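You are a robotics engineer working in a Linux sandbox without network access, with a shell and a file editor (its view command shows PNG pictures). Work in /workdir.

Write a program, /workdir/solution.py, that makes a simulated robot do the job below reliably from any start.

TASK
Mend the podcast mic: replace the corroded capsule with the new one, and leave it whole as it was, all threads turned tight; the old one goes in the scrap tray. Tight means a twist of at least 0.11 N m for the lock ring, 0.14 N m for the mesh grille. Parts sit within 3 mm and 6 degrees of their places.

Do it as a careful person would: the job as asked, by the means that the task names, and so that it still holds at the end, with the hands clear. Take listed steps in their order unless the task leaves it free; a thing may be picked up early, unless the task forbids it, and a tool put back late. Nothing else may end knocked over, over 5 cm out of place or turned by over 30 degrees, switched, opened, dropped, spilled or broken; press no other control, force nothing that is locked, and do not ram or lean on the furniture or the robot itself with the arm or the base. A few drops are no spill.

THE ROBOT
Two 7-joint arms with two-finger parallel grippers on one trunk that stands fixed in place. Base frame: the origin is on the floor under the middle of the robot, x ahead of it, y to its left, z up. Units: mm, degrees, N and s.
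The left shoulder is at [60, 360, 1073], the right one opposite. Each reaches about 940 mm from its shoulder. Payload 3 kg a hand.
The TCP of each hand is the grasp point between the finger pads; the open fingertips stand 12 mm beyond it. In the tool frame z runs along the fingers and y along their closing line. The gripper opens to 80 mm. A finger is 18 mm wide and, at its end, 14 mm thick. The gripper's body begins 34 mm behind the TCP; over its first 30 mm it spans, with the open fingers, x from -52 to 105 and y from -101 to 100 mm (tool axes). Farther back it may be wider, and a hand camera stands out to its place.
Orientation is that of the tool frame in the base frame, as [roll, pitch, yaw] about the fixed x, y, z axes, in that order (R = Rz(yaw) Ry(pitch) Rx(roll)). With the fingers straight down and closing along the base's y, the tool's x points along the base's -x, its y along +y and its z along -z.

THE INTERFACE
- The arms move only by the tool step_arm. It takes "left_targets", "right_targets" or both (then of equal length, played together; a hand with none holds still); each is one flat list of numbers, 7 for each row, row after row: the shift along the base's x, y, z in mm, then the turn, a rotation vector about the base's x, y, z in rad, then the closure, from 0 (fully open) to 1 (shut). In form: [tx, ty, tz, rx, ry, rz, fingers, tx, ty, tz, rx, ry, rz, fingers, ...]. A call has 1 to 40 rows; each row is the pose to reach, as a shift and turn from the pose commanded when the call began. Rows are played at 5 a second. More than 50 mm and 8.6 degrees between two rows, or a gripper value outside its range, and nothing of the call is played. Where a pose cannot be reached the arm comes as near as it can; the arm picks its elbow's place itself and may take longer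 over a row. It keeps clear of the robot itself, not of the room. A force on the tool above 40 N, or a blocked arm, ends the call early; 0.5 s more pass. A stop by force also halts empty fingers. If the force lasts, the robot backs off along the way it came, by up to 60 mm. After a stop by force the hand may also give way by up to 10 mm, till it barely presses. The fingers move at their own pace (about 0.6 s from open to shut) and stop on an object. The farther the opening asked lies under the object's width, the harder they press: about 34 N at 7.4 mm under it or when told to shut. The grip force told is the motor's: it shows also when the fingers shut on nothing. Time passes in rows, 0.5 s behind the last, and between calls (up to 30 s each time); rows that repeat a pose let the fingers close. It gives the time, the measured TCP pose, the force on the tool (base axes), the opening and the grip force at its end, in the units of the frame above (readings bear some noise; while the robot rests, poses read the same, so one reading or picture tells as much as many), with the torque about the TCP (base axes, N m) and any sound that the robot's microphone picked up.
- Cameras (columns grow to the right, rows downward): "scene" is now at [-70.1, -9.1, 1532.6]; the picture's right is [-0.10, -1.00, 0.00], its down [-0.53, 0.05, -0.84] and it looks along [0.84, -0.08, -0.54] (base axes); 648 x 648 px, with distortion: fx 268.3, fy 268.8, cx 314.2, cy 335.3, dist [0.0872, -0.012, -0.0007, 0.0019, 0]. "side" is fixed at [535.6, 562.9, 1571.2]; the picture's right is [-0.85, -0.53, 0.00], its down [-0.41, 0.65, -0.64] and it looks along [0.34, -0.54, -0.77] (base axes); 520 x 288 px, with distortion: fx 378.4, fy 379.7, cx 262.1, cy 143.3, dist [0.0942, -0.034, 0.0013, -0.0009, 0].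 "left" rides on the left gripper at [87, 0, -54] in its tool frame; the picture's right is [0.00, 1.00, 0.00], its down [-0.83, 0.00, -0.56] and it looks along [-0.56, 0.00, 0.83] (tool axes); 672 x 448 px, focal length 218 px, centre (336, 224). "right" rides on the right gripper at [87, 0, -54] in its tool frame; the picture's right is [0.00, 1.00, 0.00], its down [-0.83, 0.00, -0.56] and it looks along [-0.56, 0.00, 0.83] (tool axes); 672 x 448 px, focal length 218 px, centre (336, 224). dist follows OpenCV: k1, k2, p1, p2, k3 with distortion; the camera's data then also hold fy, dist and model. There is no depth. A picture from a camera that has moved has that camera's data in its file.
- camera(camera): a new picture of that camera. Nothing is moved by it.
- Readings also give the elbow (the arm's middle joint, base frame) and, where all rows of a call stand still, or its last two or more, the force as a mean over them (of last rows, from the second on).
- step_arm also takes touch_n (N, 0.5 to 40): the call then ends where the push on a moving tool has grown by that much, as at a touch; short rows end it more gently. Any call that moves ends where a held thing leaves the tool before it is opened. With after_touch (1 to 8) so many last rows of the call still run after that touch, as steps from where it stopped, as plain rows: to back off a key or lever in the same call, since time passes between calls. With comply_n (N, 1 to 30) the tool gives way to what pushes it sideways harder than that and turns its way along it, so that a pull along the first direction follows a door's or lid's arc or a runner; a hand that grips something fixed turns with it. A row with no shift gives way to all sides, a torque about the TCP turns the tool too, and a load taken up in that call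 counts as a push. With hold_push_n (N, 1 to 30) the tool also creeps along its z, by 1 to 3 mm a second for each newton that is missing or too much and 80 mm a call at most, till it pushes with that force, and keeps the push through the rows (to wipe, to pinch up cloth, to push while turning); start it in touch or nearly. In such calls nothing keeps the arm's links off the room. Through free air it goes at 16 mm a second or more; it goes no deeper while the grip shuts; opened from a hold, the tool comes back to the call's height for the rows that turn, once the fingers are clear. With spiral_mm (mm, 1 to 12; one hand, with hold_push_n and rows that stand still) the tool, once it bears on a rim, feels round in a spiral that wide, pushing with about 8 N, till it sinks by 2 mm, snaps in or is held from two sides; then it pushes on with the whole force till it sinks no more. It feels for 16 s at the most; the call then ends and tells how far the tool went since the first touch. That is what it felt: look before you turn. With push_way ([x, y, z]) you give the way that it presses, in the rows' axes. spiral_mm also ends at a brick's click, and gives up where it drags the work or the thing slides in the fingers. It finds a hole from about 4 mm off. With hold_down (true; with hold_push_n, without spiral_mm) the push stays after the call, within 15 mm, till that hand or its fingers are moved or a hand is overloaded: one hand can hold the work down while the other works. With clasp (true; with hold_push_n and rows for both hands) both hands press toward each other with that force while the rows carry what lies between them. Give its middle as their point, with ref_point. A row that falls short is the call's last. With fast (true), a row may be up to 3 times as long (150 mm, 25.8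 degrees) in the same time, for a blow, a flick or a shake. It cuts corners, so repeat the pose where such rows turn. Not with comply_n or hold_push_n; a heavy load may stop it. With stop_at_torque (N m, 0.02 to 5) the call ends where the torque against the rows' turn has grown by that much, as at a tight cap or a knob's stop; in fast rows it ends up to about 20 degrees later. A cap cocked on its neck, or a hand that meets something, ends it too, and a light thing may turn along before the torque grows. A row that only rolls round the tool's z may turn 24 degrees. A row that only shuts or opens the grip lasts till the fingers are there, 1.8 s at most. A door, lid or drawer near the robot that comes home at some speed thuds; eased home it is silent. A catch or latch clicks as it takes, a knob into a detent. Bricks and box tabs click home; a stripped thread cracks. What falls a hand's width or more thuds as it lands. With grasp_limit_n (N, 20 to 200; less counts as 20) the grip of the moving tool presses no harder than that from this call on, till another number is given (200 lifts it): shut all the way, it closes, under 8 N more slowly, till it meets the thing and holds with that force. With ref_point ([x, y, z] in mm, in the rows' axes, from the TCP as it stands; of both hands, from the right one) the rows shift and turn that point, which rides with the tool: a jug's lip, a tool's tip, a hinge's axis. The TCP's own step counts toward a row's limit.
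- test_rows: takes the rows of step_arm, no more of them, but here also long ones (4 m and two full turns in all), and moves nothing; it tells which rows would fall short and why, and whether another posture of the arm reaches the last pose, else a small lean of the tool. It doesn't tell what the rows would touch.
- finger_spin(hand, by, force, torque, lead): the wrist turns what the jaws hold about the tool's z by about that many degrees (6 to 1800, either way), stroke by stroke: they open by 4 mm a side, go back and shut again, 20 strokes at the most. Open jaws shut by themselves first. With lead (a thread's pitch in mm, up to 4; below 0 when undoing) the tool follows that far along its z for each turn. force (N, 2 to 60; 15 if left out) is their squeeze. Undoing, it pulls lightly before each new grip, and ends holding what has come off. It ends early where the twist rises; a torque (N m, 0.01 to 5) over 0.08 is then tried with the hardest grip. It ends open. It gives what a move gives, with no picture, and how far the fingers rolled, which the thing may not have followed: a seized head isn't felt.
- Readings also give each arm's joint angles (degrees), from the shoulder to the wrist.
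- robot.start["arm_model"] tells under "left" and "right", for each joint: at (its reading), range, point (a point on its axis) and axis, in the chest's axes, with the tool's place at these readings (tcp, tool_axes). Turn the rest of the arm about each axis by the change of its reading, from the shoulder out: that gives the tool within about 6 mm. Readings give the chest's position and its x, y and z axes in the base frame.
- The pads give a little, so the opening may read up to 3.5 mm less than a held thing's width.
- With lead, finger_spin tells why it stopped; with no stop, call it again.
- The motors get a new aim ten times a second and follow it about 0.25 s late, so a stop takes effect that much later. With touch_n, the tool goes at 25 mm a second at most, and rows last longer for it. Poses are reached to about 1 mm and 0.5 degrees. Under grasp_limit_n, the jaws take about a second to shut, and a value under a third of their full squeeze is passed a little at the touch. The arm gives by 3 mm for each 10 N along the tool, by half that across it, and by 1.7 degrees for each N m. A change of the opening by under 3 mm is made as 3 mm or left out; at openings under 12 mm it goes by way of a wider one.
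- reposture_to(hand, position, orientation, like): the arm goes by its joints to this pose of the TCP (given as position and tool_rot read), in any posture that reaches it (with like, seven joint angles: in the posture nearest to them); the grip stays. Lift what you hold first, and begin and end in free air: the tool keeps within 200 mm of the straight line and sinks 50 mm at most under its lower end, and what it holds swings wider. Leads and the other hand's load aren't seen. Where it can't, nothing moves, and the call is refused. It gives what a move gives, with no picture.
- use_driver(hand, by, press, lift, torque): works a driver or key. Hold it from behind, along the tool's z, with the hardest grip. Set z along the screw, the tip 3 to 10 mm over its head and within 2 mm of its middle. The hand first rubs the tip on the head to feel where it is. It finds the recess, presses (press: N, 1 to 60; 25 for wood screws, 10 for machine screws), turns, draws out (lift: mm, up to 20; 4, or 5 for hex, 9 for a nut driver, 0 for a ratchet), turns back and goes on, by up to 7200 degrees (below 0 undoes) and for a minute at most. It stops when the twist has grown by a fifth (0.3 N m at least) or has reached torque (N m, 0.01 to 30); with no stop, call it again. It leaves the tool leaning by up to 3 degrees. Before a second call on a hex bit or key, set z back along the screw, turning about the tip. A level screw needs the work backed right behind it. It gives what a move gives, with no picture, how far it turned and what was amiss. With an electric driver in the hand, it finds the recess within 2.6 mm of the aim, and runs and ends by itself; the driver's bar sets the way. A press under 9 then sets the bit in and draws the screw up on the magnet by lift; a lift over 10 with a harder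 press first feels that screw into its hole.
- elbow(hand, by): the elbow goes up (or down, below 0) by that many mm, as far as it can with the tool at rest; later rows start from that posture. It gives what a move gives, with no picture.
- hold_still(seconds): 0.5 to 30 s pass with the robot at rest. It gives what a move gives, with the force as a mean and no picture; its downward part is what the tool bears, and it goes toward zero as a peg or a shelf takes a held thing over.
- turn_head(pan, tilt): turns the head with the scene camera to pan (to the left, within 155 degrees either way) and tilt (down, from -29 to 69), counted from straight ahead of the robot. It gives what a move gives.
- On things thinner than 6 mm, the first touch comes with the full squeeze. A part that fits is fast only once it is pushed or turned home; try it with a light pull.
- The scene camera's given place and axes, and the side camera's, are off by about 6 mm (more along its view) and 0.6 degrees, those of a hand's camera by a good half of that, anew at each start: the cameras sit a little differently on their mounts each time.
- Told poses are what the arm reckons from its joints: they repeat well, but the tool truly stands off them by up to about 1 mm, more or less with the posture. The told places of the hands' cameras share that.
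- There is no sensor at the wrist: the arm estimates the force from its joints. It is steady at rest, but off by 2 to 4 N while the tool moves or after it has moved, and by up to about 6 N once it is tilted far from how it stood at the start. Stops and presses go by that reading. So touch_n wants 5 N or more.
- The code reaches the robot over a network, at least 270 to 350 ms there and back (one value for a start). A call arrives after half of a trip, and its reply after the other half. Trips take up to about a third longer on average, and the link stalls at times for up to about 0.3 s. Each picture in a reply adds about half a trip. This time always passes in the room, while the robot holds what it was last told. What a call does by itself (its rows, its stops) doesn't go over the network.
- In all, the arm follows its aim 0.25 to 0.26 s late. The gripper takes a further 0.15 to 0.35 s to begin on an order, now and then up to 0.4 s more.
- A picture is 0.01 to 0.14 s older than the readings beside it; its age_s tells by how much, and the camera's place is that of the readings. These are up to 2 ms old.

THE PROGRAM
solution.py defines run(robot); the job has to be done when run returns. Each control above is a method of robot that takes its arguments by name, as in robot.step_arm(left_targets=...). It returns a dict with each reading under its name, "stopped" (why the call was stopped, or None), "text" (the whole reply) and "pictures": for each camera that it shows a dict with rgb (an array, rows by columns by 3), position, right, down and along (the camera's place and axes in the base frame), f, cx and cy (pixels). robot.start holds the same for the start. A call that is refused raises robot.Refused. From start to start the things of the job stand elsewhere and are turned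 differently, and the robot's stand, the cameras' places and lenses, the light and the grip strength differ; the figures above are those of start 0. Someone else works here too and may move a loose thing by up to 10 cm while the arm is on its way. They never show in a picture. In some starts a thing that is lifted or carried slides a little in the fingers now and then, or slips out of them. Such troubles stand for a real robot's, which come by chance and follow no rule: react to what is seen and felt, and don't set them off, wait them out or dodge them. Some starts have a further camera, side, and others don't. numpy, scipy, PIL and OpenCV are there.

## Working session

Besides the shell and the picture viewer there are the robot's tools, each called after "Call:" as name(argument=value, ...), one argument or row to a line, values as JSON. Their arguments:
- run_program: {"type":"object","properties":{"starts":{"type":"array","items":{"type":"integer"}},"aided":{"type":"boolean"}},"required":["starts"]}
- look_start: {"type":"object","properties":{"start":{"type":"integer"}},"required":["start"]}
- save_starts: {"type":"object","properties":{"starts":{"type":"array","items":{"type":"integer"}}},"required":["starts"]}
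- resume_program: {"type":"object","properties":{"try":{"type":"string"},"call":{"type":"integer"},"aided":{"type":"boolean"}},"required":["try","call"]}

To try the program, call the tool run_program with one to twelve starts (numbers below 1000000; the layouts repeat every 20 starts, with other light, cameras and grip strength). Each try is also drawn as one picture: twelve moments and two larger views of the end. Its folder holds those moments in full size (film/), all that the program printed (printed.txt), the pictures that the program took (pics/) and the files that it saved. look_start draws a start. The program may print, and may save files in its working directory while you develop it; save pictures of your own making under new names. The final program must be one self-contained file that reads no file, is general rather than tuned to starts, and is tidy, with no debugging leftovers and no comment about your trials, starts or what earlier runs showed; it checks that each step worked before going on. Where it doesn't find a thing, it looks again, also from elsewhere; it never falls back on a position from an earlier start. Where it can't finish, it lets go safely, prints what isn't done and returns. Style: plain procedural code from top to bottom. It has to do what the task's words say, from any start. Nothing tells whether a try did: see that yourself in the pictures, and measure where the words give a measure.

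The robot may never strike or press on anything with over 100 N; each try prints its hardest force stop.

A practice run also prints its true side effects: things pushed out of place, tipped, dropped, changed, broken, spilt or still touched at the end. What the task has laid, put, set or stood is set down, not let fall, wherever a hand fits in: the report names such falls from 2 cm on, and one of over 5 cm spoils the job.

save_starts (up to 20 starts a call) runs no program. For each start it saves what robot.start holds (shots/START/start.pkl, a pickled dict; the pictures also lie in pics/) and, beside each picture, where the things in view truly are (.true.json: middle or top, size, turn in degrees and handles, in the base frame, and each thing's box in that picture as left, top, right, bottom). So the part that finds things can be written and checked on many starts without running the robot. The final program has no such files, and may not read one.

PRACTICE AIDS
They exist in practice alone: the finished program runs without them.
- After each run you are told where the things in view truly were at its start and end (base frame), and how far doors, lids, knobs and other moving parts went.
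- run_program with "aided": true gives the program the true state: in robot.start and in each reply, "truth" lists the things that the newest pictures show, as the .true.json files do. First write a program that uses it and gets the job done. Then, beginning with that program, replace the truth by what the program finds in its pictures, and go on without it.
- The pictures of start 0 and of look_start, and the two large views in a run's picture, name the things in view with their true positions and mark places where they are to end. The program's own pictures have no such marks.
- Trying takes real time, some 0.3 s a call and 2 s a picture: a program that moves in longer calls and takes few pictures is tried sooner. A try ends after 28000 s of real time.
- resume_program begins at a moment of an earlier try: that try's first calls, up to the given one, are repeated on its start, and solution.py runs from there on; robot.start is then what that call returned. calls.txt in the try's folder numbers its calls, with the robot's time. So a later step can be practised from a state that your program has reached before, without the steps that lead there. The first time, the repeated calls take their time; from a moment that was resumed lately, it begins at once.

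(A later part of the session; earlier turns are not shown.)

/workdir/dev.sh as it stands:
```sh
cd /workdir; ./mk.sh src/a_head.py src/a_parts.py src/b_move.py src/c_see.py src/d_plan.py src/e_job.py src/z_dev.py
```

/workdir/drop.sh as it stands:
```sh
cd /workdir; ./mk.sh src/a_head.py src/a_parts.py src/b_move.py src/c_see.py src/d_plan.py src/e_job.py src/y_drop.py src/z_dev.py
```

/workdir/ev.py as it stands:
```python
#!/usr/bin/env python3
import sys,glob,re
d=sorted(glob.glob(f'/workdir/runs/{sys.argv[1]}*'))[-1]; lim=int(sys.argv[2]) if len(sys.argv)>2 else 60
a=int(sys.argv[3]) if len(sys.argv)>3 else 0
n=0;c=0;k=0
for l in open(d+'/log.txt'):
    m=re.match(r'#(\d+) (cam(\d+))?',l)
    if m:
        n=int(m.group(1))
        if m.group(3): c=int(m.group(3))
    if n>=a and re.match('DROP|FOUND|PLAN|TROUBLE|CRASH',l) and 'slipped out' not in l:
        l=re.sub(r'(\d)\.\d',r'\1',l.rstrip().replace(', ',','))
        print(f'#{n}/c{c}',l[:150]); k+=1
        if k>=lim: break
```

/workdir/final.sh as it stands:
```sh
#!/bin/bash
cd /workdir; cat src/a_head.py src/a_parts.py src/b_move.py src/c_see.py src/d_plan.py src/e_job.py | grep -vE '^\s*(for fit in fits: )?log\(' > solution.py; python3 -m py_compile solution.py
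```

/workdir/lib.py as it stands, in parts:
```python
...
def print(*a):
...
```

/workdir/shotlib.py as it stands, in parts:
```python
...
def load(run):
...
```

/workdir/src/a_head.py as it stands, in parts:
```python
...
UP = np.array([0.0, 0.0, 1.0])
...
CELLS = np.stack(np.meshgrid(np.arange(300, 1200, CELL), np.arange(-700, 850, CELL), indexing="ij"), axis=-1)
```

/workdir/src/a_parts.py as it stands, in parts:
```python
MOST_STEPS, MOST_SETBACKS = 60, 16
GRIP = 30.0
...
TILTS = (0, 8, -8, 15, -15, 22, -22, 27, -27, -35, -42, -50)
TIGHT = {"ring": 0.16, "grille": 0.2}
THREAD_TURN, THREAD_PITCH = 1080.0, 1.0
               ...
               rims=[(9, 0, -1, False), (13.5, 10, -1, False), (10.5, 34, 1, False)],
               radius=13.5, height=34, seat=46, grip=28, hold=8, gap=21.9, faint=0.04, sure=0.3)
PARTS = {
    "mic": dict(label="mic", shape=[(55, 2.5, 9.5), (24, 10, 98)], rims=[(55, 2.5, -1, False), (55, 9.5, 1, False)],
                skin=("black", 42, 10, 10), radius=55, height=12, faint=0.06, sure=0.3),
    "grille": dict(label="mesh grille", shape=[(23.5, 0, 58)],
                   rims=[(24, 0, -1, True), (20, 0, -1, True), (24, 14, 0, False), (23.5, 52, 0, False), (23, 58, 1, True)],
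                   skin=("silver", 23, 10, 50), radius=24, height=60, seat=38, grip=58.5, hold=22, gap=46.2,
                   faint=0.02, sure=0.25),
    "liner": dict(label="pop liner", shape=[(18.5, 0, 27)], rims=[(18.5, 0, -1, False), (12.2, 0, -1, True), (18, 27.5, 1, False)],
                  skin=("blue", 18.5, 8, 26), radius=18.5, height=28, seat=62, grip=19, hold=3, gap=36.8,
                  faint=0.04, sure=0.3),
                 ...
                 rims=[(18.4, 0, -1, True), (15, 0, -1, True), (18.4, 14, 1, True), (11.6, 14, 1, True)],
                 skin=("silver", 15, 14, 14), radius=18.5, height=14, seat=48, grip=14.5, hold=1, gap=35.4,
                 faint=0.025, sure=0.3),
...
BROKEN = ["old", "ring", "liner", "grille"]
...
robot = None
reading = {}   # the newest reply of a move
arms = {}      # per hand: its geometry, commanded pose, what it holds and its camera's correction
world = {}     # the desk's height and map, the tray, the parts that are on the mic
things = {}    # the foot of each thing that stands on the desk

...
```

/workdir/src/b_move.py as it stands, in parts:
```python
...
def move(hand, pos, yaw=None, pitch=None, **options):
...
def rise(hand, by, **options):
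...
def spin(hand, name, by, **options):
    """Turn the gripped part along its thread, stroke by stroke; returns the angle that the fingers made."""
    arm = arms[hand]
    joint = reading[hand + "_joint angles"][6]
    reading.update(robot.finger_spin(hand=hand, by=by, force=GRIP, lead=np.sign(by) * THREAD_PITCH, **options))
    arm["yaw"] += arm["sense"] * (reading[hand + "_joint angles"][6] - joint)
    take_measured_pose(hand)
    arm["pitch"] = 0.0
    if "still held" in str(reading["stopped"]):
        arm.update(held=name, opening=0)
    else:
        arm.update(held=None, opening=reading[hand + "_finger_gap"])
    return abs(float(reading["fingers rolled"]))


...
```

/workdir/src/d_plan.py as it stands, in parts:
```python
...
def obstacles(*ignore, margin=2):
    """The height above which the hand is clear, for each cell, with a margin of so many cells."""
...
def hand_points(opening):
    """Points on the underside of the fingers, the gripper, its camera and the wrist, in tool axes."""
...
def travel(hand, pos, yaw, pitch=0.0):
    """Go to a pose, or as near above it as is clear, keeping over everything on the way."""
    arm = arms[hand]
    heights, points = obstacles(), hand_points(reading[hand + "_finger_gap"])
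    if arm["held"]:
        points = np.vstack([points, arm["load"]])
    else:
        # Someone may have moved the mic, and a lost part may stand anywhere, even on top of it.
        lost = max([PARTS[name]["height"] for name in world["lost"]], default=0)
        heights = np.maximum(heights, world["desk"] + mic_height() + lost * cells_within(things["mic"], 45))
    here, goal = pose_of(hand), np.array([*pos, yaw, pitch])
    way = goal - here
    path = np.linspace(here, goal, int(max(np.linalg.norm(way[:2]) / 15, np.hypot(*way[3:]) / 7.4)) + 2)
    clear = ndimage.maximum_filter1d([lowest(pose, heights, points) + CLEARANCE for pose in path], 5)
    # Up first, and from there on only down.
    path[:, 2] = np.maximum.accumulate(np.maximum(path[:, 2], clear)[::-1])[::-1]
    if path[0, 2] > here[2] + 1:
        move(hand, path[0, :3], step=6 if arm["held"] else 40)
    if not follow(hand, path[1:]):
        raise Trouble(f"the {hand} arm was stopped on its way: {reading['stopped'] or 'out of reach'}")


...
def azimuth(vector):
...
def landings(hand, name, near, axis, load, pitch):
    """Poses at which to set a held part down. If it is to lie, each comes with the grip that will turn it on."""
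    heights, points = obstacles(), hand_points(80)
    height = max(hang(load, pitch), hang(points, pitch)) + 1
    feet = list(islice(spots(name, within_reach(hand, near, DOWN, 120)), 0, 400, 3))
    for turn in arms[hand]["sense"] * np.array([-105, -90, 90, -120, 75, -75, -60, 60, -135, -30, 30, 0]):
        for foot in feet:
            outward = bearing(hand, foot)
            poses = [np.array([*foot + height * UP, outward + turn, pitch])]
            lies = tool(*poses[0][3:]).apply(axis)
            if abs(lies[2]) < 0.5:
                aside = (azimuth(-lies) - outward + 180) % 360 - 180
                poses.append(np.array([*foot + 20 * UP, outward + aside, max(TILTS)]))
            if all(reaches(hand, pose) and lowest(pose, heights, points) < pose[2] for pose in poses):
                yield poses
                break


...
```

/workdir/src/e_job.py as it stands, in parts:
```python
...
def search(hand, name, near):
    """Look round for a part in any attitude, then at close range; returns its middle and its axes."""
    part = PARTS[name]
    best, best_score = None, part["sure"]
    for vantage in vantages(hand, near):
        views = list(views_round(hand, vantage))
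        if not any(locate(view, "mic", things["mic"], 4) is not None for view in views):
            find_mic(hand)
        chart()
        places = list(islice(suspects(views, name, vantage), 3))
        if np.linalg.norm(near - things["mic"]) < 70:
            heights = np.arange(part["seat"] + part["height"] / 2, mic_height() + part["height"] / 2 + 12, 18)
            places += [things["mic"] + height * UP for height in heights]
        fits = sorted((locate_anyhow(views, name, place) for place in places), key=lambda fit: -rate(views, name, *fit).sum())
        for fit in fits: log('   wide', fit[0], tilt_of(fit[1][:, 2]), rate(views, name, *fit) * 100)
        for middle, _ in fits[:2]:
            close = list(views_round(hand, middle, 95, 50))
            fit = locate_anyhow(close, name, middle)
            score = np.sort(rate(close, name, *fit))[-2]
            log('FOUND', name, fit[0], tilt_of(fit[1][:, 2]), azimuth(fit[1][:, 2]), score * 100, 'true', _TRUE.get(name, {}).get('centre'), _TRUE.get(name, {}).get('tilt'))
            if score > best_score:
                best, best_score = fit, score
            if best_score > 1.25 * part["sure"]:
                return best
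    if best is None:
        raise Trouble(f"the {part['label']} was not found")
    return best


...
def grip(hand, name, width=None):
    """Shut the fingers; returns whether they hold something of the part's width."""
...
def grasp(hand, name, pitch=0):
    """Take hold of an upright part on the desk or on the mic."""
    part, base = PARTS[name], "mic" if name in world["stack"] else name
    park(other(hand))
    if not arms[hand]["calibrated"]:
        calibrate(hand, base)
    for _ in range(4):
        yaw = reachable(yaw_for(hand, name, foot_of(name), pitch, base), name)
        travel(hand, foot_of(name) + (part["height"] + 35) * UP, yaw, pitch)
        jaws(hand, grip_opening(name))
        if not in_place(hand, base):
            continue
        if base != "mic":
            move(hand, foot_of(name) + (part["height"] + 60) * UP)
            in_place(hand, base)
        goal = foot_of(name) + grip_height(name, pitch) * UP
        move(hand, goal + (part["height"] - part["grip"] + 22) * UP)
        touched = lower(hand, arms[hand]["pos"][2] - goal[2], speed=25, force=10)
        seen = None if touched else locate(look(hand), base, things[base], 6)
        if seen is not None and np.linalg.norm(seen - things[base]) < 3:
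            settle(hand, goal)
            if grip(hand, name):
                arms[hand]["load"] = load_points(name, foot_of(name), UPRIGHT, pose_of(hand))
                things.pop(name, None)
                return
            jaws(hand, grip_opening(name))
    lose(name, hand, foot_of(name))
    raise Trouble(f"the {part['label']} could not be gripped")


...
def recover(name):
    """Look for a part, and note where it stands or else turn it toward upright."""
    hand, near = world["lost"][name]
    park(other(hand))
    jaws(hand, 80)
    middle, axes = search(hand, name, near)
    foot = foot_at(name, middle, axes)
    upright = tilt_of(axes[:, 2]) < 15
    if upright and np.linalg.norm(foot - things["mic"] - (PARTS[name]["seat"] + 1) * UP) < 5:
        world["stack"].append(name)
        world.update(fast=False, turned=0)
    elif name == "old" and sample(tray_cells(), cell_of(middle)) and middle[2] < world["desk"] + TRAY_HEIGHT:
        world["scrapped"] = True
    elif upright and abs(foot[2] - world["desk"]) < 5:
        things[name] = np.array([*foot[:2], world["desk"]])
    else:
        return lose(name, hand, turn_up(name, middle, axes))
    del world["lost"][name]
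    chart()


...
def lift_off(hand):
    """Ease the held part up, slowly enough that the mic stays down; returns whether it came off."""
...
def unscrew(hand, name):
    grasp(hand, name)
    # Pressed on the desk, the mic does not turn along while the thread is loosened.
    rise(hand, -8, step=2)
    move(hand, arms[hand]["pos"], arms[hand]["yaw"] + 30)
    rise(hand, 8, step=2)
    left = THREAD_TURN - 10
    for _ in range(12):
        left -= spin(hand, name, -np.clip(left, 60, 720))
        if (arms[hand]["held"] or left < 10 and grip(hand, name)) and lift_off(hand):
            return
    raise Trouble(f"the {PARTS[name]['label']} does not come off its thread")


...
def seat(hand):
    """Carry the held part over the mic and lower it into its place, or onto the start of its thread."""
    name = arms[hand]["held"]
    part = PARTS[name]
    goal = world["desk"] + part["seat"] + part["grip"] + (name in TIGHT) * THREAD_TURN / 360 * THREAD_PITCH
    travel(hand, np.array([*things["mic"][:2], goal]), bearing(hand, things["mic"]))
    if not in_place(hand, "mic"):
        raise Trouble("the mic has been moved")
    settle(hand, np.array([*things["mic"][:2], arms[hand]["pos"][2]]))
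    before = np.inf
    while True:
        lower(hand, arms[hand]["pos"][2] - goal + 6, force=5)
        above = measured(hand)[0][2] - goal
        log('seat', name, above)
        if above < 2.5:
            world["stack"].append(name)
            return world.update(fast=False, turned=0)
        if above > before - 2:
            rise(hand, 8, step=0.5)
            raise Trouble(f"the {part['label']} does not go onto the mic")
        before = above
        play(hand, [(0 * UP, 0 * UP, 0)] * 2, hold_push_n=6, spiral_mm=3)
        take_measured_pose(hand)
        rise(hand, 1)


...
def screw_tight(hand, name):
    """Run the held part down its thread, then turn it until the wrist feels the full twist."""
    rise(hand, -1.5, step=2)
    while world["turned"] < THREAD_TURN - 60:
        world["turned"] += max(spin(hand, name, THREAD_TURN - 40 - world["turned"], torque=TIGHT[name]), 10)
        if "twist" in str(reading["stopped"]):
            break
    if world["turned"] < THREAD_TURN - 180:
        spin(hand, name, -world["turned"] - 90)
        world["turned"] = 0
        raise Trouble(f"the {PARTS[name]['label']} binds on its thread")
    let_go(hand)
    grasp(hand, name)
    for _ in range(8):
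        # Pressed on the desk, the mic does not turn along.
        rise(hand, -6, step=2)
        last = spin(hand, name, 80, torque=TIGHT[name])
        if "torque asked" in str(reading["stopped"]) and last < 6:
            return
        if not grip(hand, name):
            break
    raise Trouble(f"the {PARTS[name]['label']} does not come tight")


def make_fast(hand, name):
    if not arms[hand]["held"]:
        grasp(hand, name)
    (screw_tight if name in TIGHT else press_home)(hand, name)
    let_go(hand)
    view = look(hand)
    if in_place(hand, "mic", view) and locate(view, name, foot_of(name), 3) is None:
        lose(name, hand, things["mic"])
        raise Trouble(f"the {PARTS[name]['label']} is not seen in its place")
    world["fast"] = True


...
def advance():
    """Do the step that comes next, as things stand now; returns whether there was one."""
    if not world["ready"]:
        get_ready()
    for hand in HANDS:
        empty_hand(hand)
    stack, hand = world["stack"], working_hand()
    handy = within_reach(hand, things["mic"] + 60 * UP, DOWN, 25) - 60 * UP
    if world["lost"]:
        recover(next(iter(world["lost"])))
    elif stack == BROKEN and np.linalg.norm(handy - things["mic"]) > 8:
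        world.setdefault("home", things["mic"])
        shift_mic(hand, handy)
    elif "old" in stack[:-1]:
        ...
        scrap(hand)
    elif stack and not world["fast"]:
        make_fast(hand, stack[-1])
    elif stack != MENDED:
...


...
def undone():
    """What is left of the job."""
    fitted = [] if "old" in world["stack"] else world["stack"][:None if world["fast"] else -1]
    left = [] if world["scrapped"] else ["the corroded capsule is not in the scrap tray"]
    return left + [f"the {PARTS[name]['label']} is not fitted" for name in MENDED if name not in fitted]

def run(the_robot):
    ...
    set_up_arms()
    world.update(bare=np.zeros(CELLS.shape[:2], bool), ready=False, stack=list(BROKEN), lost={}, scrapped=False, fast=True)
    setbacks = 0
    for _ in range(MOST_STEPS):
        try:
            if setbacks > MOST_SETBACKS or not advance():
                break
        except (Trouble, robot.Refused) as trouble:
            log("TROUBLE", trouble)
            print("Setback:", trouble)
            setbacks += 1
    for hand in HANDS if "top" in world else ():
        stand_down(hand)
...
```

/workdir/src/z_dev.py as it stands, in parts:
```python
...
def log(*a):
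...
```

```bash
cd /workdir; ./LL 043_start10 '^#[0-9]+ [0-9]|TROUBLE|lift|FOUND' 274 283 | cut -c1-220;  ./LL 043_start10 '^#[0-9]+ [0-9]|TROUBLE|lift' 306 317 | cut -c1-260; grep -E "^#(31[2-5]) " runs/043_start10/log.txt | cut -c150-500
```

```text
#274 782.9 unscrew l [777.9,224.2,800] [-180,0.2,-160.4] F [3.5,-2.3,-1.2] Mz 0.1 gap 35.4 e1194 j -18 78 20
#275 spin<unscrew l[776.2,223.6,802.8] y-161 F[0.1,0.2,-2.1] M-0.1 g54.4 ['fingers rolled: -720.0','strokes: 6']
#276 spin<unscrew l[776.9,224.1,808.2] y-170 F[0.4,-0.9,-1.1] M-0.1 g35.4 ['fingers rolled: -350.0','strokes: 4','stopped: it has come off its thread and is still h
#277 878.5 lift_off<unscrew l [777.4,224.4,809.6] [-179.9,0.1,-170.4] F [-0.2,0.1,-2.8] Mz -0.0 gap 35.4 e1207 j -3 79 18
#278 880.1 lift_off<unscrew l [777,224.2,810.6] [-179.9,0.1,-170.4] F [0.4,0.3,-3] Mz -0.0 gap 35.4 e1207 j -3 79 18
#279 882.3 lift_off<unscrew l [776.6,224.1,816.3] [-179.9,0.1,-170.4] F [1.5,-2.1,-2.6] Mz -0.1 gap 34.8 e1210 j -3 80 18
#280 cam71 l lift_off<unscrew
lift 0.7
#281 travel<carry l[776.6,224.3,831.8] y-170 F[-0.5,-0.1,-3.6] M-0.1 g20.4 ['STOP 3 (left hand): the held thing left the tool; M']
TROUBLE the lock ring slipped out of the fingers
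#282 886.0 recover l [776.5,224.3,831.6] [-180,-0.2,-170.4] F [-1.3,0.3,-3.6] Mz -0.0 gap 79.6 e1218 j -3 80 18
#283 887.4 travel<views_round<search l [776.6,224,928.9] [-180,-0.2,-170.4] F [-1.2,1.8,-1.5] Mz -0.1 gap 79.6 e1259 j -3 79 19
#306 959.3 settle<grasp<unscrew l [777.4,224.5,801.9] [179.8,0,169.3] F [0.2,1,-0.5] Mz 0.2 gap 61.6 e1201 j 1 79 0
#307 grip<grasp l[777.4,224.2,801.9] y169 F[0.6,1.8,-0.6] M0.2 g36.0 
#308 963.0 unscrew l [777.9,224.1,801.2] [180,0.3,169] F [-5.3,3.2,12.3] Mz -0.0 gap 36.0 e1200 j 1 79 0
#309 964.9 unscrew l [780.1,225,800.3] [-180,0.3,-162] F [3.1,3.6,9] Mz -0.6 gap 35.6 e1199 j -3 78 26
#310 966.7 unscrew l [778.4,225,800.3] [180,0.1,-160.9] F [5.2,3.6,-1.3] Mz -0.1 gap 35.6 e1199 j -4 79 27
#311 spin<unscrew l[777.5,218.3,806.7] y-71 F[0.2,-0.6,-2.3] M-0.2 g35.6 ['fingers rolled: -270.0','strokes: 3','stopped: it has come off its thread and is still h
#312 995.1 lift_off<unscrew l [777.5,218.2,807.1] [179.9,0,-71.4] F [-0.8,-1.2,-1.9] Mz -0.2 gap 35.6 e1196 j -19 78 109
#313 996.8 lift_off<unscrew l [777.4,218.3,807.9] [179.9,0,-71.4] F [-0.8,0,-1.5] Mz -0.2 gap 35.6 e1197 j -19 78 109
#314 998.5 lift_off<unscrew l [777.5,218.4,809.3] [179.9,0,-71.4] F [-0.8,0.7,-1.3] Mz -0.2 gap 35.6 e1197 j -19 78 109
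#315 1000.5 lift_off<unscrew l [777.6,218.4,814.8] [179.9,0,-71.4] F [-0.3,-0.5,-0.9] Mz -0.2 gap 35.6 e1199 j -19 78 109
#316 cam82 l lift_off<unscrew
lift 0.7
#317 1003.6 travel<carry<put_aside l [777.6,219.1,858.8] [179.9,0,-71.4] F [1,1.5,-2.3] Mz -0.2 gap 35.6 e1222 j -20 79 110
```

```bash
cd /workdir; python3 - <<'E'
def sub(p,*pairs):
    s=open(p).read()
    for a,b in pairs:
        assert s.count(a)==1,(p,a,s.count(a))
        s=s.replace(a,b)
    open(p,'w').write(s)
sub('src/e_job.py',
('best, best_score = None, part["sure"]','best, best_score = None, 0.3'),
('if best_score > 1.25 * part["sure"]:','if best_score > 0.36:'),
('''        world["stack"].append(name)
        world.update(fast=False, turned=0)
''','''        world["stack"].append(name)
        world["loose"] = name
'''),
('''    grasp(hand, name)
    # Pressed on the desk, the mic does not turn along while the thread is loosened.
    rise(hand, -8, step=2)
    move(hand, arms[hand]["pos"], arms[hand]["yaw"] + 30)
    rise(hand, 8, step=2)
    left = THREAD_TURN - 10
    for _ in range(12):
        left -= spin(hand, name, -np.clip(left, 60, 720))
        if (arms[hand]["held"] or left < 10 and grip(hand, name)) and lift_off(hand):
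            return
''','''    """Turn a part to the end of its thread and no farther, as the mic would then turn along, and lift it off."""
    grasp(hand, name)
    if screwed[name] >= THREAD_TURN:
        # Pressed on the desk, the mic stays put while the thread is loosened.
        rise(hand, -8, step=2)
        move(hand, arms[hand]["pos"], arms[hand]["yaw"] + 30)
        rise(hand, 8, step=2)
        screwed[name] = THREAD_TURN - 10
    for _ in range(12):
        if screwed[name] < 10 and (arms[hand]["held"] or grip(hand, name)) and lift_off(hand):
            return
        spin(hand, name, -np.clip(screwed[name], 60, 720))
'''),
('''            return world.update(fast=False, turned=0)
''','''            world["loose"], screwed[name] = name, 0
            return
'''),
('''    while world["turned"] < THREAD_TURN - 60:
        world["turned"] += max(spin(hand, name, THREAD_TURN - 40 - world["turned"], torque=TIGHT[name]), 10)
        if "twist" in str(reading["stopped"]):
            break
    if world["turned"] < THREAD_TURN - 180:
        spin(hand, name, -world["turned"] - 90)
        world["turned"] = 0
        raise''','''    for _ in range(4):
        if screwed[name] > THREAD_TURN - 60:
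            break
        spin(hand, name, THREAD_TURN - 40 - screwed[name], torque=TIGHT[name])
        if "twist" in str(reading["stopped"]):
            break
    if screwed[name] < THREAD_TURN - 180:
        spin(hand, name, -screwed[name] - 10)
        raise'''),
('''    world["fast"] = True
''','''    world["loose"] = None
'''),
('''    elif stack and not world["fast"]:''','''    elif world["loose"] in stack:'''),
('''    fitted = [] if "old" in world["stack"] else world["stack"][:None if world["fast"] else -1]
''','''    fitted = set() if "old" in world["stack"] else set(world["stack"]) - {world["loose"]}
'''),
('''    world.update(bare=np.zeros(CELLS.shape[:2], bool), ready=False, stack=list(BROKEN), lost={}, scrapped=False, fast=True)
    setbacks = 0
    for _ in range(MOST_STEPS):
        try:
            if setbacks > MOST_SETBACKS or not advance():
                break
''','''    world.update(bare=np.zeros(CELLS.shape[:2], bool), ready=False, stack=list(BROKEN), loose=None, lost={}, scrapped=False)
    screwed.update(ring=THREAD_TURN, grille=THREAD_TURN)
    setbacks = []
    for _ in range(MOST_STEPS):
        try:
            if not advance():
                break
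'''),
('''            setbacks += 1
''','''            setbacks.append(str(trouble))
            if setbacks.count(str(trouble)) >= MOST_TRIES:
                break
'''))
sub('src/b_move.py',
('''    if "still held" in str(reading["stopped"]):
        arm.update(held=name, opening=0)
    else:
        arm.update(held=None, opening=reading[hand + "_finger_gap"])
    return abs(float(reading["fingers rolled"]))
''','''    rolled = abs(float(reading["fingers rolled"]))
    if "still held" in str(reading["stopped"]):
        arm.update(held=name, opening=0)
        screwed[name] = 0
    else:
        arm.update(held=None, opening=reading[hand + "_finger_gap"])
        screwed[name] = max(screwed[name] + np.sign(by) * rolled, 0)
    return rolled
'''))
sub('src/a_parts.py',
('MOST_STEPS, MOST_SETBACKS = 60, 16','MOST_STEPS, MOST_TRIES = 60, 4'),
('''things = {}    #''','''screwed = {}   # how far each threaded part is turned onto its thread
things = {}    #'''),
('hold=8, gap','hold=8, lean=27, gap'),('hold=22, gap','hold=22, lean=27, gap'),('hold=3, gap','hold=3, lean=27, gap'),('hold=1, gap','hold=1, lean=-50, gap'))
sub('src/d_plan.py',
('''                aside = (azimuth(-lies) - outward + 180) % 360 - 180
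                poses.append(np.array([*foot + 20 * UP, outward + aside, max(TILTS)]))
''','''                aside = (azimuth(-lies * lean) - outward + 180) % 360 - 180
                poses.append(np.array([*foot + 25 * UP, outward + aside, lean]))
'''),
('''    heights, points = obstacles(), hand_points(80)
    height = max''','''    heights, points, lean = obstacles(), hand_points(80), PARTS[name]["lean"]
    height = max'''),
('''    # Up first, and from there on only down.
    path[:, 2] = np.maximum.accumulate(np.maximum(path[:, 2], clear)[::-1])[::-1]
''','''    # An empty hand goes up first and from there on only down. A load stays low for as long as it can.
    height = np.maximum(goal[2] if arm["held"] else path[:, 2], clear)
    path[:, 2] = np.maximum.accumulate(height[::-1])[::-1]
    if arm["held"]:
        path[:, 2] = np.minimum(path[:, 2], np.maximum.accumulate(height))
'''))
E
grep -n "travel(" src/e_job.py
```

```text
35:        travel(hand, within_reach(hand, place - back * heading(yaw) + height * UP, DOWN, 20), yaw)
107:        travel(hand, spot + 140 * UP, bearing(hand, spot))
112:    travel(hand, spot + 140 * UP, yaw_for(hand, "ring", spot, 0))
130:            travel(hand, pos, bearing(hand, pos) + turn * arms[hand]["sense"])
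182:        travel(hand, foot_of(name) + (part["height"] + 35) * UP, yaw, pitch)
213:    travel(hand, foot + grip_height(name, pitch) * UP, yaw, pitch)
242:    travel(hand, pose[:3] + 45 * UP, *pose[3:])
249:    travel(hand, goal[:3], *goal[3:])
251:    travel(hand, within_reach(hand, goal[:3] + 150 * UP, DOWN, 20), goal[3])
323:    travel(hand, np.array([*things["mic"][:2], goal]), bearing(hand, things["mic"]))
```

```bash
cd /workdir; cat > sub.py <<'E'
def sub(p,*pairs):
    s=open(p).read()
    for a,b in pairs:
        assert s.count(a)==1,(p,a,s.count(a))
        s=s.replace(a,b)
    open(p,'w').write(s)
E
python3 - <<'E'
from sub import sub
sub('src/d_plan.py',
('''    # An empty hand goes up first and from there on only down. A load stays low for as long as it can.
    height = np.maximum(goal[2] if arm["held"] else path[:, 2], clear)
    path[:, 2] = np.maximum.accumulate(height[::-1])[::-1]
    if arm["held"]:
        path[:, 2] = np.minimum(path[:, 2], np.maximum.accumulate(height))
''','''    # An empty hand goes up first and from there on only down. A load stays low for as long as it can.
    if arm["held"]:
        path[:-1, 2] = min(here[2], goal[2])
    height = np.maximum(path[:, 2], clear)
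    path[:, 2] = np.minimum(np.maximum.accumulate(height[::-1])[::-1], np.maximum.accumulate(height) if arm["held"] else np.inf)
'''))
E
grep -n '"fast"\|"turned"' src/*.py; ./dev.sh
```

```text
(no output)
```

Call:
run_program(
  starts=[0,1,6,12,13,16],
  aided=true,
)

```text
start 0: the program ran to its end; ended at 1031 s after 349 calls; force stops 0; side effects: none; picture: runs/044_start0/film.png
truly, at the start (base frame, mm): podcast mic middle [829.0, 137.0, 768.0], turned -48.0 degrees; new capsule middle [844.0, 271.0, 757.0], turned 54.0 degrees; pop liner middle [829.0, 137.0, 816.0], turned -48.0 degrees; mesh grille middle [829.0, 137.0, 808.0], turned -48.0 degrees; pod scrap top [860.0, -30.0, 744.0], turned -90.0 degrees; scrap tray middle [860.0, -30.0, 754.0], turned -90.0 degrees; pink keycap middle [750.0, 462.0, 746.0], turned -90.0 degrees; cream keycap middle [725.0, 510.0, 746.0], turned -90.0 degrees
truly, at the end (base frame, mm): podcast mic middle [829.0, 136.0, 768.0], turned -51.0 degrees; new capsule middle [829.0, 137.0, 803.0], turned 23.0 degrees; pop liner middle [831.0, 136.0, 816.0], turned -69.0 degrees; lock ring middle [829.0, 136.0, 795.0], turned -67.0 degrees; mesh grille middle [829.0, 136.0, 808.0], turned -63.0 degrees; corroded capsule middle [853.0, -29.0, 761.0], turned -62.0 degrees; pod scrap top [860.0, -30.0, 744.0], turned -90.0 degrees; cream keycap middle [725.0, 510.0, 746.0], turned -90.0 degrees; pink keycap middle [750.0, 462.0, 746.0], turned -90.0 degrees; pink keycap middle [775.0, 510.0, 746.0], turned -90.0 degrees
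The mic is mended.

start 1: the program ran to its end; ended at 883 s after 267 calls; force stops 0; side effects: none; picture: runs/044_start1/film.png
truly, at the start (base frame, mm): podcast mic middle [818.0, 183.0, 768.0], turned -114.0 degrees; new capsule middle [661.0, 205.0, 757.0], turned 30.0 degrees; pop liner middle [818.0, 183.0, 816.0], turned -114.0 degrees; lock ring middle [818.0, 183.0, 795.0], turned -114.0 degrees; mesh grille middle [818.0, 183.0, 808.0], turned -114.0 degrees; pod scrap top [810.0, -30.0, 744.0], turned -90.0 degrees; pink keycap middle [700.0, 462.0, 746.0], turned -90.0 degrees; cream keycap middle [675.0, 510.0, 746.0], turned -90.0 degrees; cream keycap middle [750.0, 462.0, 746.0], turned -90.0 degrees; scrap tray middle [810.0, -30.0, 754.0], turned -90.0 degrees; pink keycap middle [725.0, 510.0, 746.0], turned -90.0 degrees; cream keycap middle [800.0, 462.0, 746.0], turned -90.0 degrees; cream keycap middle [775.0, 510.0, 746.0], turned -90.0 degrees; black knob middle [670.0, 615.0, 748.0], turned -90.0 degrees; teal keycap middle [825.0, 510.0, 746.0], turned -90.0 degrees
truly, at the end (base frame, mm): podcast mic middle [816.0, 183.0, 768.0], turned -132.0 degrees; new capsule middle [816.0, 183.0, 803.0], turned -3.0 degrees; pop liner middle [817.0, 182.0, 816.0], turned -120.0 degrees; lock ring middle [816.0, 183.0, 795.0], turned -136.0 degrees; mesh grille middle [816.0, 183.0, 808.0], turned 61.0 degrees; corroded capsule middle [810.0, -33.0, 761.0], turned -128.0 degrees; pod scrap top [810.0, -30.0, 744.0], turned -90.0 degrees; cream keycap middle [675.0, 510.0, 746.0], turned -90.0 degrees; pink keycap middle [700.0, 462.0, 746.0], turned -90.0 degrees; black knob middle [670.0, 615.0, 748.0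], turned -90.0 degrees; pink keycap middle [725.0, 510.0, 746.0], turned -90.0 degrees; cream keycap middle [750.0, 462.0, 746.0], turned -90.0 degrees; black knob middle [670.0, 670.0, 748.0], turned -90.0 degrees; cream keycap middle [775.0, 510.0, 746.0], turned -90.0 degrees; cream keycap middle [800.0, 462.0, 746.0], turned -90.0 degrees
The mic is mended.

start 6: the program ran to its end; ended at 945 s after 309 calls; force stops 0; side effects: none; picture: runs/044_start6/film.png
truly, at the start (base frame, mm): podcast mic middle [805.0, 57.0, 768.0], turned -48.0 degrees; new capsule middle [762.0, 240.0, 757.0], turned -17.0 degrees; pop liner middle [805.0, 57.0, 816.0], turned -48.0 degrees; mesh grille middle [805.0, 57.0, 808.0], turned -48.0 degrees; pod scrap top [860.0, -130.0, 744.0], turned -90.0 degrees; cream keycap middle [725.0, 410.0, 746.0], turned -90.0 degrees; pink keycap middle [750.0, 362.0, 746.0], turned -90.0 degrees; pink keycap middle [775.0, 410.0, 746.0], turned -90.0 degrees; cream keycap middle [800.0, 362.0, 746.0], turned -90.0 degrees; black knob middle [720.0, 515.0, 748.0], turned -90.0 degrees; scrap tray middle [860.0, -130.0, 754.0], turned -90.0 degrees; cream keycap middle [825.0, 410.0, 746.0], turned -90.0 degrees; cream keycap middle [850.0, 362.0, 746.0], turned -90.0 degrees
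truly, at the end (base frame, mm): podcast mic middle [805.0, 57.0, 768.0], turned -48.0 degrees; new capsule middle [805.0, 57.0, 803.0], turned -46.0 degrees; pop liner middle [805.0, 56.0, 816.0], turned -49.0 degrees; lock ring middle [805.0, 57.0, 795.0], turned -41.0 degrees; mesh grille middle [805.0, 57.0, 808.0], turned -43.0 degrees; corroded capsule middle [856.0, -132.0, 761.0], turned -77.0 degrees; pod scrap top [860.0, -130.0, 744.0], turned -90.0 degrees; cream keycap middle [725.0, 410.0, 746.0], turned -90.0 degrees; black knob middle [720.0, 515.0, 748.0], turned -90.0 degrees; black knob middle [720.0, 570.0, 748.0], turned -90.0 degrees; pink keycap middle [750.0, 362.0, 746.0], turned -90.0 degrees; pink keycap middle [775.0, 410.0, 746.0], turned -90.0 degrees
The mic is mended.

start 12: the program ran to its end; ended at 949 s after 306 calls; force stops 0; side effects: none; picture: runs/044_start12/film.png
truly, at the start (base frame, mm): podcast mic middle [700.0, 104.0, 768.0], turned -77.0 degrees; new capsule middle [838.0, 228.0, 757.0], turned -35.0 degrees; pop liner middle [700.0, 104.0, 816.0], turned -77.0 degrees; lock ring middle [700.0, 104.0, 795.0], turned -77.0 degrees; mesh grille middle [700.0, 104.0, 808.0], turned -77.0 degrees; pod scrap top [810.0, -80.0, 744.0], turned -90.0 degrees; pink keycap middle [700.0, 412.0, 746.0], turned -90.0 degrees; scrap tray middle [810.0, -80.0, 754.0], turned -90.0 degrees; cream keycap middle [675.0, 460.0, 746.0], turned -90.0 degrees; cream keycap middle [750.0, 412.0, 746.0], turned -90.0 degrees; pink keycap middle [725.0, 460.0, 746.0], turned -90.0 degrees
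truly, at the end (base frame, mm): podcast mic middle [699.0, 104.0, 768.0], turned -77.0 degrees; new capsule middle [699.0, 104.0, 803.0], turned -63.0 degrees; pop liner middle [699.0, 103.0, 816.0], turned -77.0 degrees; lock ring middle [699.0, 104.0, 795.0], turned -79.0 degrees; mesh grille middle [699.0, 104.0, 808.0], turned -74.0 degrees; corroded capsule middle [803.0, -82.0, 761.0], turned -91.0 degrees; pod scrap top [810.0, -80.0, 744.0], turned -90.0 degrees; cream keycap middle [675.0, 460.0, 746.0], turned -90.0 degrees; black knob middle [670.0, 565.0, 748.0], turned -90.0 degrees; black knob middle [670.0, 620.0, 748.0], turned -90.0 degrees; cream keycap middle [750.0, 412.0, 746.0], turned -90.0 degrees
The mic is mended.

start 13: the program ran to its end; ended at 937 s after 304 calls; force stops 0; side effects: none; picture: runs/044_start13/film.png
truly, at the start (base frame, mm): podcast mic middle [736.0, -43.0, 768.0], turned -107.0 degrees; new capsule middle [699.0, 155.0, 757.0], turned -11.0 degrees; pop liner middle [736.0, -43.0, 816.0], turned -107.0 degrees; mesh grille middle [736.0, -43.0, 808.0], turned -107.0 degrees; pod scrap top [810.0, -180.0, 744.0], turned -90.0 degrees; pink keycap middle [700.0, 312.0, 746.0], turned -90.0 degrees; cream keycap middle [675.0, 360.0, 746.0], turned -90.0 degrees; cream keycap middle [750.0, 312.0, 746.0], turned -90.0 degrees; pink keycap middle [725.0, 360.0, 746.0], turned -90.0 degrees; cream keycap middle [800.0, 312.0, 746.0], turned -90.0 degrees; cream keycap middle [775.0, 360.0, 746.0], turned -90.0 degrees; black knob middle [670.0, 465.0, 748.0], turned -90.0 degrees
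truly, at the end (base frame, mm): podcast mic middle [735.0, -46.0, 768.0], turned -120.0 degrees; new capsule middle [735.0, -46.0, 803.0], turned -59.0 degrees; pop liner middle [736.0, -46.0, 816.0], turned -128.0 degrees; lock ring middle [735.0, -46.0, 795.0], turned 56.0 degrees; mesh grille middle [735.0, -46.0, 808.0], turned 66.0 degrees; corroded capsule middle [808.0, -178.0, 761.0], turned -73.0 degrees; pod scrap top [811.0, -180.0, 744.0], turned -90.0 degrees; black knob middle [670.0, 465.0, 748.0], turned -90.0 degrees; black knob middle [670.0, 520.0, 748.0], turned -90.0 degrees; cream keycap middle [675.0, 360.0, 746.0], turned -90.0 degrees; pink keycap middle [700.0, 312.0, 746.0], turned -90.0 degrees; pink keycap middle [725.0, 360.0, 746.0], turned -90.0 degrees; cream keycap middle [750.0, 312.0, 746.0], turned -90.0 degrees; keypad base middle [760.0, 565.0, 757.0], turned -90.0 degrees; cream keycap middle [775.0, 360.0, 746.0], turned -90.0 degrees
The mic is mended.

start 16: the program ran to its end; ended at 1016 s after 321 calls; force stops 0; side effects: none; picture: runs/044_start16/film.png
truly, at the start (base frame, mm): podcast mic middle [756.0, 69.0, 768.0], turned -78.0 degrees; new capsule middle [855.0, 67.0, 757.0], turned 62.0 degrees; pop liner middle [756.0, 69.0, 816.0], turned -78.0 degrees; lock ring middle [756.0, 69.0, 795.0], turned -78.0 degrees; mesh grille middle [756.0, 69.0, 808.0], turned -78.0 degrees; pod scrap top [810.0, -80.0, 744.0], turned -90.0 degrees; pink keycap middle [700.0, 412.0, 746.0], turned -90.0 degrees; cream keycap middle [675.0, 460.0, 746.0], turned -90.0 degrees; scrap tray middle [810.0, -80.0, 754.0], turned -90.0 degrees; cream keycap middle [750.0, 412.0, 746.0], turned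 -90.0 degrees; pink keycap middle [725.0, 460.0, 746.0], turned -90.0 degrees; black knob middle [670.0, 565.0, 748.0], turned -90.0 degrees; cream keycap middle [775.0, 460.0, 746.0], turned -90.0 degrees; cream keycap middle [800.0, 412.0, 746.0], turned -90.0 degrees
truly, at the end (base frame, mm): podcast mic middle [755.0, 69.0, 768.0], turned -79.0 degrees; new capsule middle [755.0, 69.0, 803.0], turned 80.0 degrees; pop liner middle [755.0, 69.0, 816.0], turned -62.0 degrees; lock ring middle [755.0, 69.0, 795.0], turned -61.0 degrees; mesh grille middle [755.0, 69.0, 808.0], turned -85.0 degrees; corroded capsule middle [822.0, -82.0, 761.0], turned -120.0 degrees; pod scrap top [811.0, -80.0, 744.0], turned -90.0 degrees; cream keycap middle [675.0, 460.0, 746.0], turned -90.0 degrees; black knob middle [670.0, 565.0, 748.0], turned -90.0 degrees; pink keycap middle [700.0, 412.0, 746.0], turned -90.0 degrees; pink keycap middle [725.0, 460.0, 746.0], turned -90.0 degrees; black knob middle [670.0, 620.0, 748.0], turned -90.0 degrees; cream keycap middle [750.0, 412.0, 746.0], turned -90.0 degrees; cream keycap middle [775.0, 460.0, 746.0], turned -90.0 degrees
Setback: the new capsule slipped out of the fingers
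The mic is mended.
```

```bash
cd /workdir; cat > chk.py <<'E'
#!/usr/bin/env python3
import pickle,glob,re,sys
for d in sorted(glob.glob(f'runs/{sys.argv[1]}_*')):
    S=pickle.load(open(d+'/shots.pkl','rb')); y=None; o=[]
    for s in S:
        for t in s['truth'] or []:
            if t['name']=='podcast mic':
                if y is not None and abs((t['yaw']-y+180)%360-180)>2: o.append('#%d %s/%d:%+d'%(s['call'],s['by'][1][:7],len(s['stack']),(t['yaw']-y+180)%360-180))
                y=t['yaw']
    L=open(d+'/log.txt').read().split('\n')
    sp=[re.search(r'rolled: (-?\d+)',l).group(1)+('T' if 'torque asked' in l else 't' if 'twist' in l else 'H' if 'still held' in l else '') for l in L if 'rolled' in l]
    heard=[l.split()[0]+':'+re.search(r"heard: ([^']*)",l).group(1) for l in L if 'heard' in l]
    seat=[l[5:].replace(' ',':') for l in L if l.startswith('seat ')]
    print(d[5:],' '.join(o),'|',' '.join(sp),'|',*heard,'|',*seat)
E
chmod +x chk.py; ./chk.py 044; ./ev.py 044_start16; grep -h "torque asked" runs/044_start1/log.txt | cut -c200-420 | head -3
```

```text
044_start0 #127 lift_of/2:+4 #328 make_fa/4:-5 | -720 -350 -720 -350H 1040 22T 2T 1040 22T 0T | | new:0.3 ring:1.1 liner:0.8 grille:-0.1
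044_start1 #196 make_fa/2:-10 #261 make_fa/4:-7 | -720 -350 -720 -350H 1040 22T 1T 1040 80 80 42T 1T | | new:-0.1 ring:0.1 liner:0.6 grille:1.7
044_start12  | -720 -350 -720 -350H 1040 22T 2T 1040 21T 2T | | new:9.8 new:-0.1 ring:0.4 liner:-0.1 grille:0.3
044_start13 #238 make_fa/2:-9 #298 make_fa/4:-6 | -720 -350H -720 -350H 1010 30 32T 1T 1010 30 22T 1T | | new:-0.1 ring:0.0 liner:0.4 grille:0.2
044_start16  | -720 -350H -720 -350H 1040 22T 2T 1040 41T 1T | | new:0.0 ring:0.2 liner:0.1 grille:3.8 grille:0.0
044_start6  | -720 -350H -720 -350H 1040 21T 2T 1040 21T 2T | | new:5.4 new:0.2 ring:0.5 liner:0.1 grille:0.2
#48/c14 FOUND new [855,67,756] 1 -2 53 true [855,67,757] 0
#192/c46 FOUND new [821,241,757] 1 -15 52 true [821,241,757] 0
0), 'torque': 0.16} ['fingers rolled: 22.0', 'strokes: 2', 'stopped: the twist at the wrist rose to the torque asked for']
.0), 'torque': 0.16} ['fingers rolled: 1.0', 'strokes: 2', 'stopped: the twist at the wrist rose to the torque asked for']
1.0), 'torque': 0.2} ['fingers rolled: 42.0', 'strokes: 3', 'stopped: the twist at the wrist rose to the torque asked for']
```

```bash
cd /workdir; cat > src/y_drop.py <<'E'

# ---- practice only: let go of carried parts at random moments
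_rng = None
_drops = dict(grille=1, liner=1, ring=1, old=1, new=1)
_play = play
def play(hand, rows, **options):
    global _rng
    import inspect
    _rng = _rng or np.random.default_rng(int(robot.start['left_position'][0] * 10) + int(robot.start['pictures']['left']['rgb'].sum() % 9973))
    name = arms[hand]['held']
    st = [f.function for f in inspect.stack(0)[1:6]]
    if name and name not in world['stack'] and 'travel' in st and 'turn_up' not in st and _drops[name] and len(rows) > 2 and _rng.random() < (0.25 if 'move' in st else 0.6):
        _drops[name] -= 1
        k = int(_rng.integers(1, len(rows)))
        log('DROP', name, k, len(rows), st[2:5], arms[hand]['pos'] + rows[k][0])
        w = min(arms[hand]['width'] + 8, 80)
        rows = rows[:k] + [(s, t, w) for s, t, _ in rows[k:k + 3]]
        rows += [rows[-1]] * 2 + [(rows[-1][0] + 30 * UP, rows[-1][1], w)] + [(rows[-1][0] + 60 * UP, rows[-1][1], 0)] * 5
    return _play(hand, rows, **options)
E
./drop.sh
```

```text
(no output)
```

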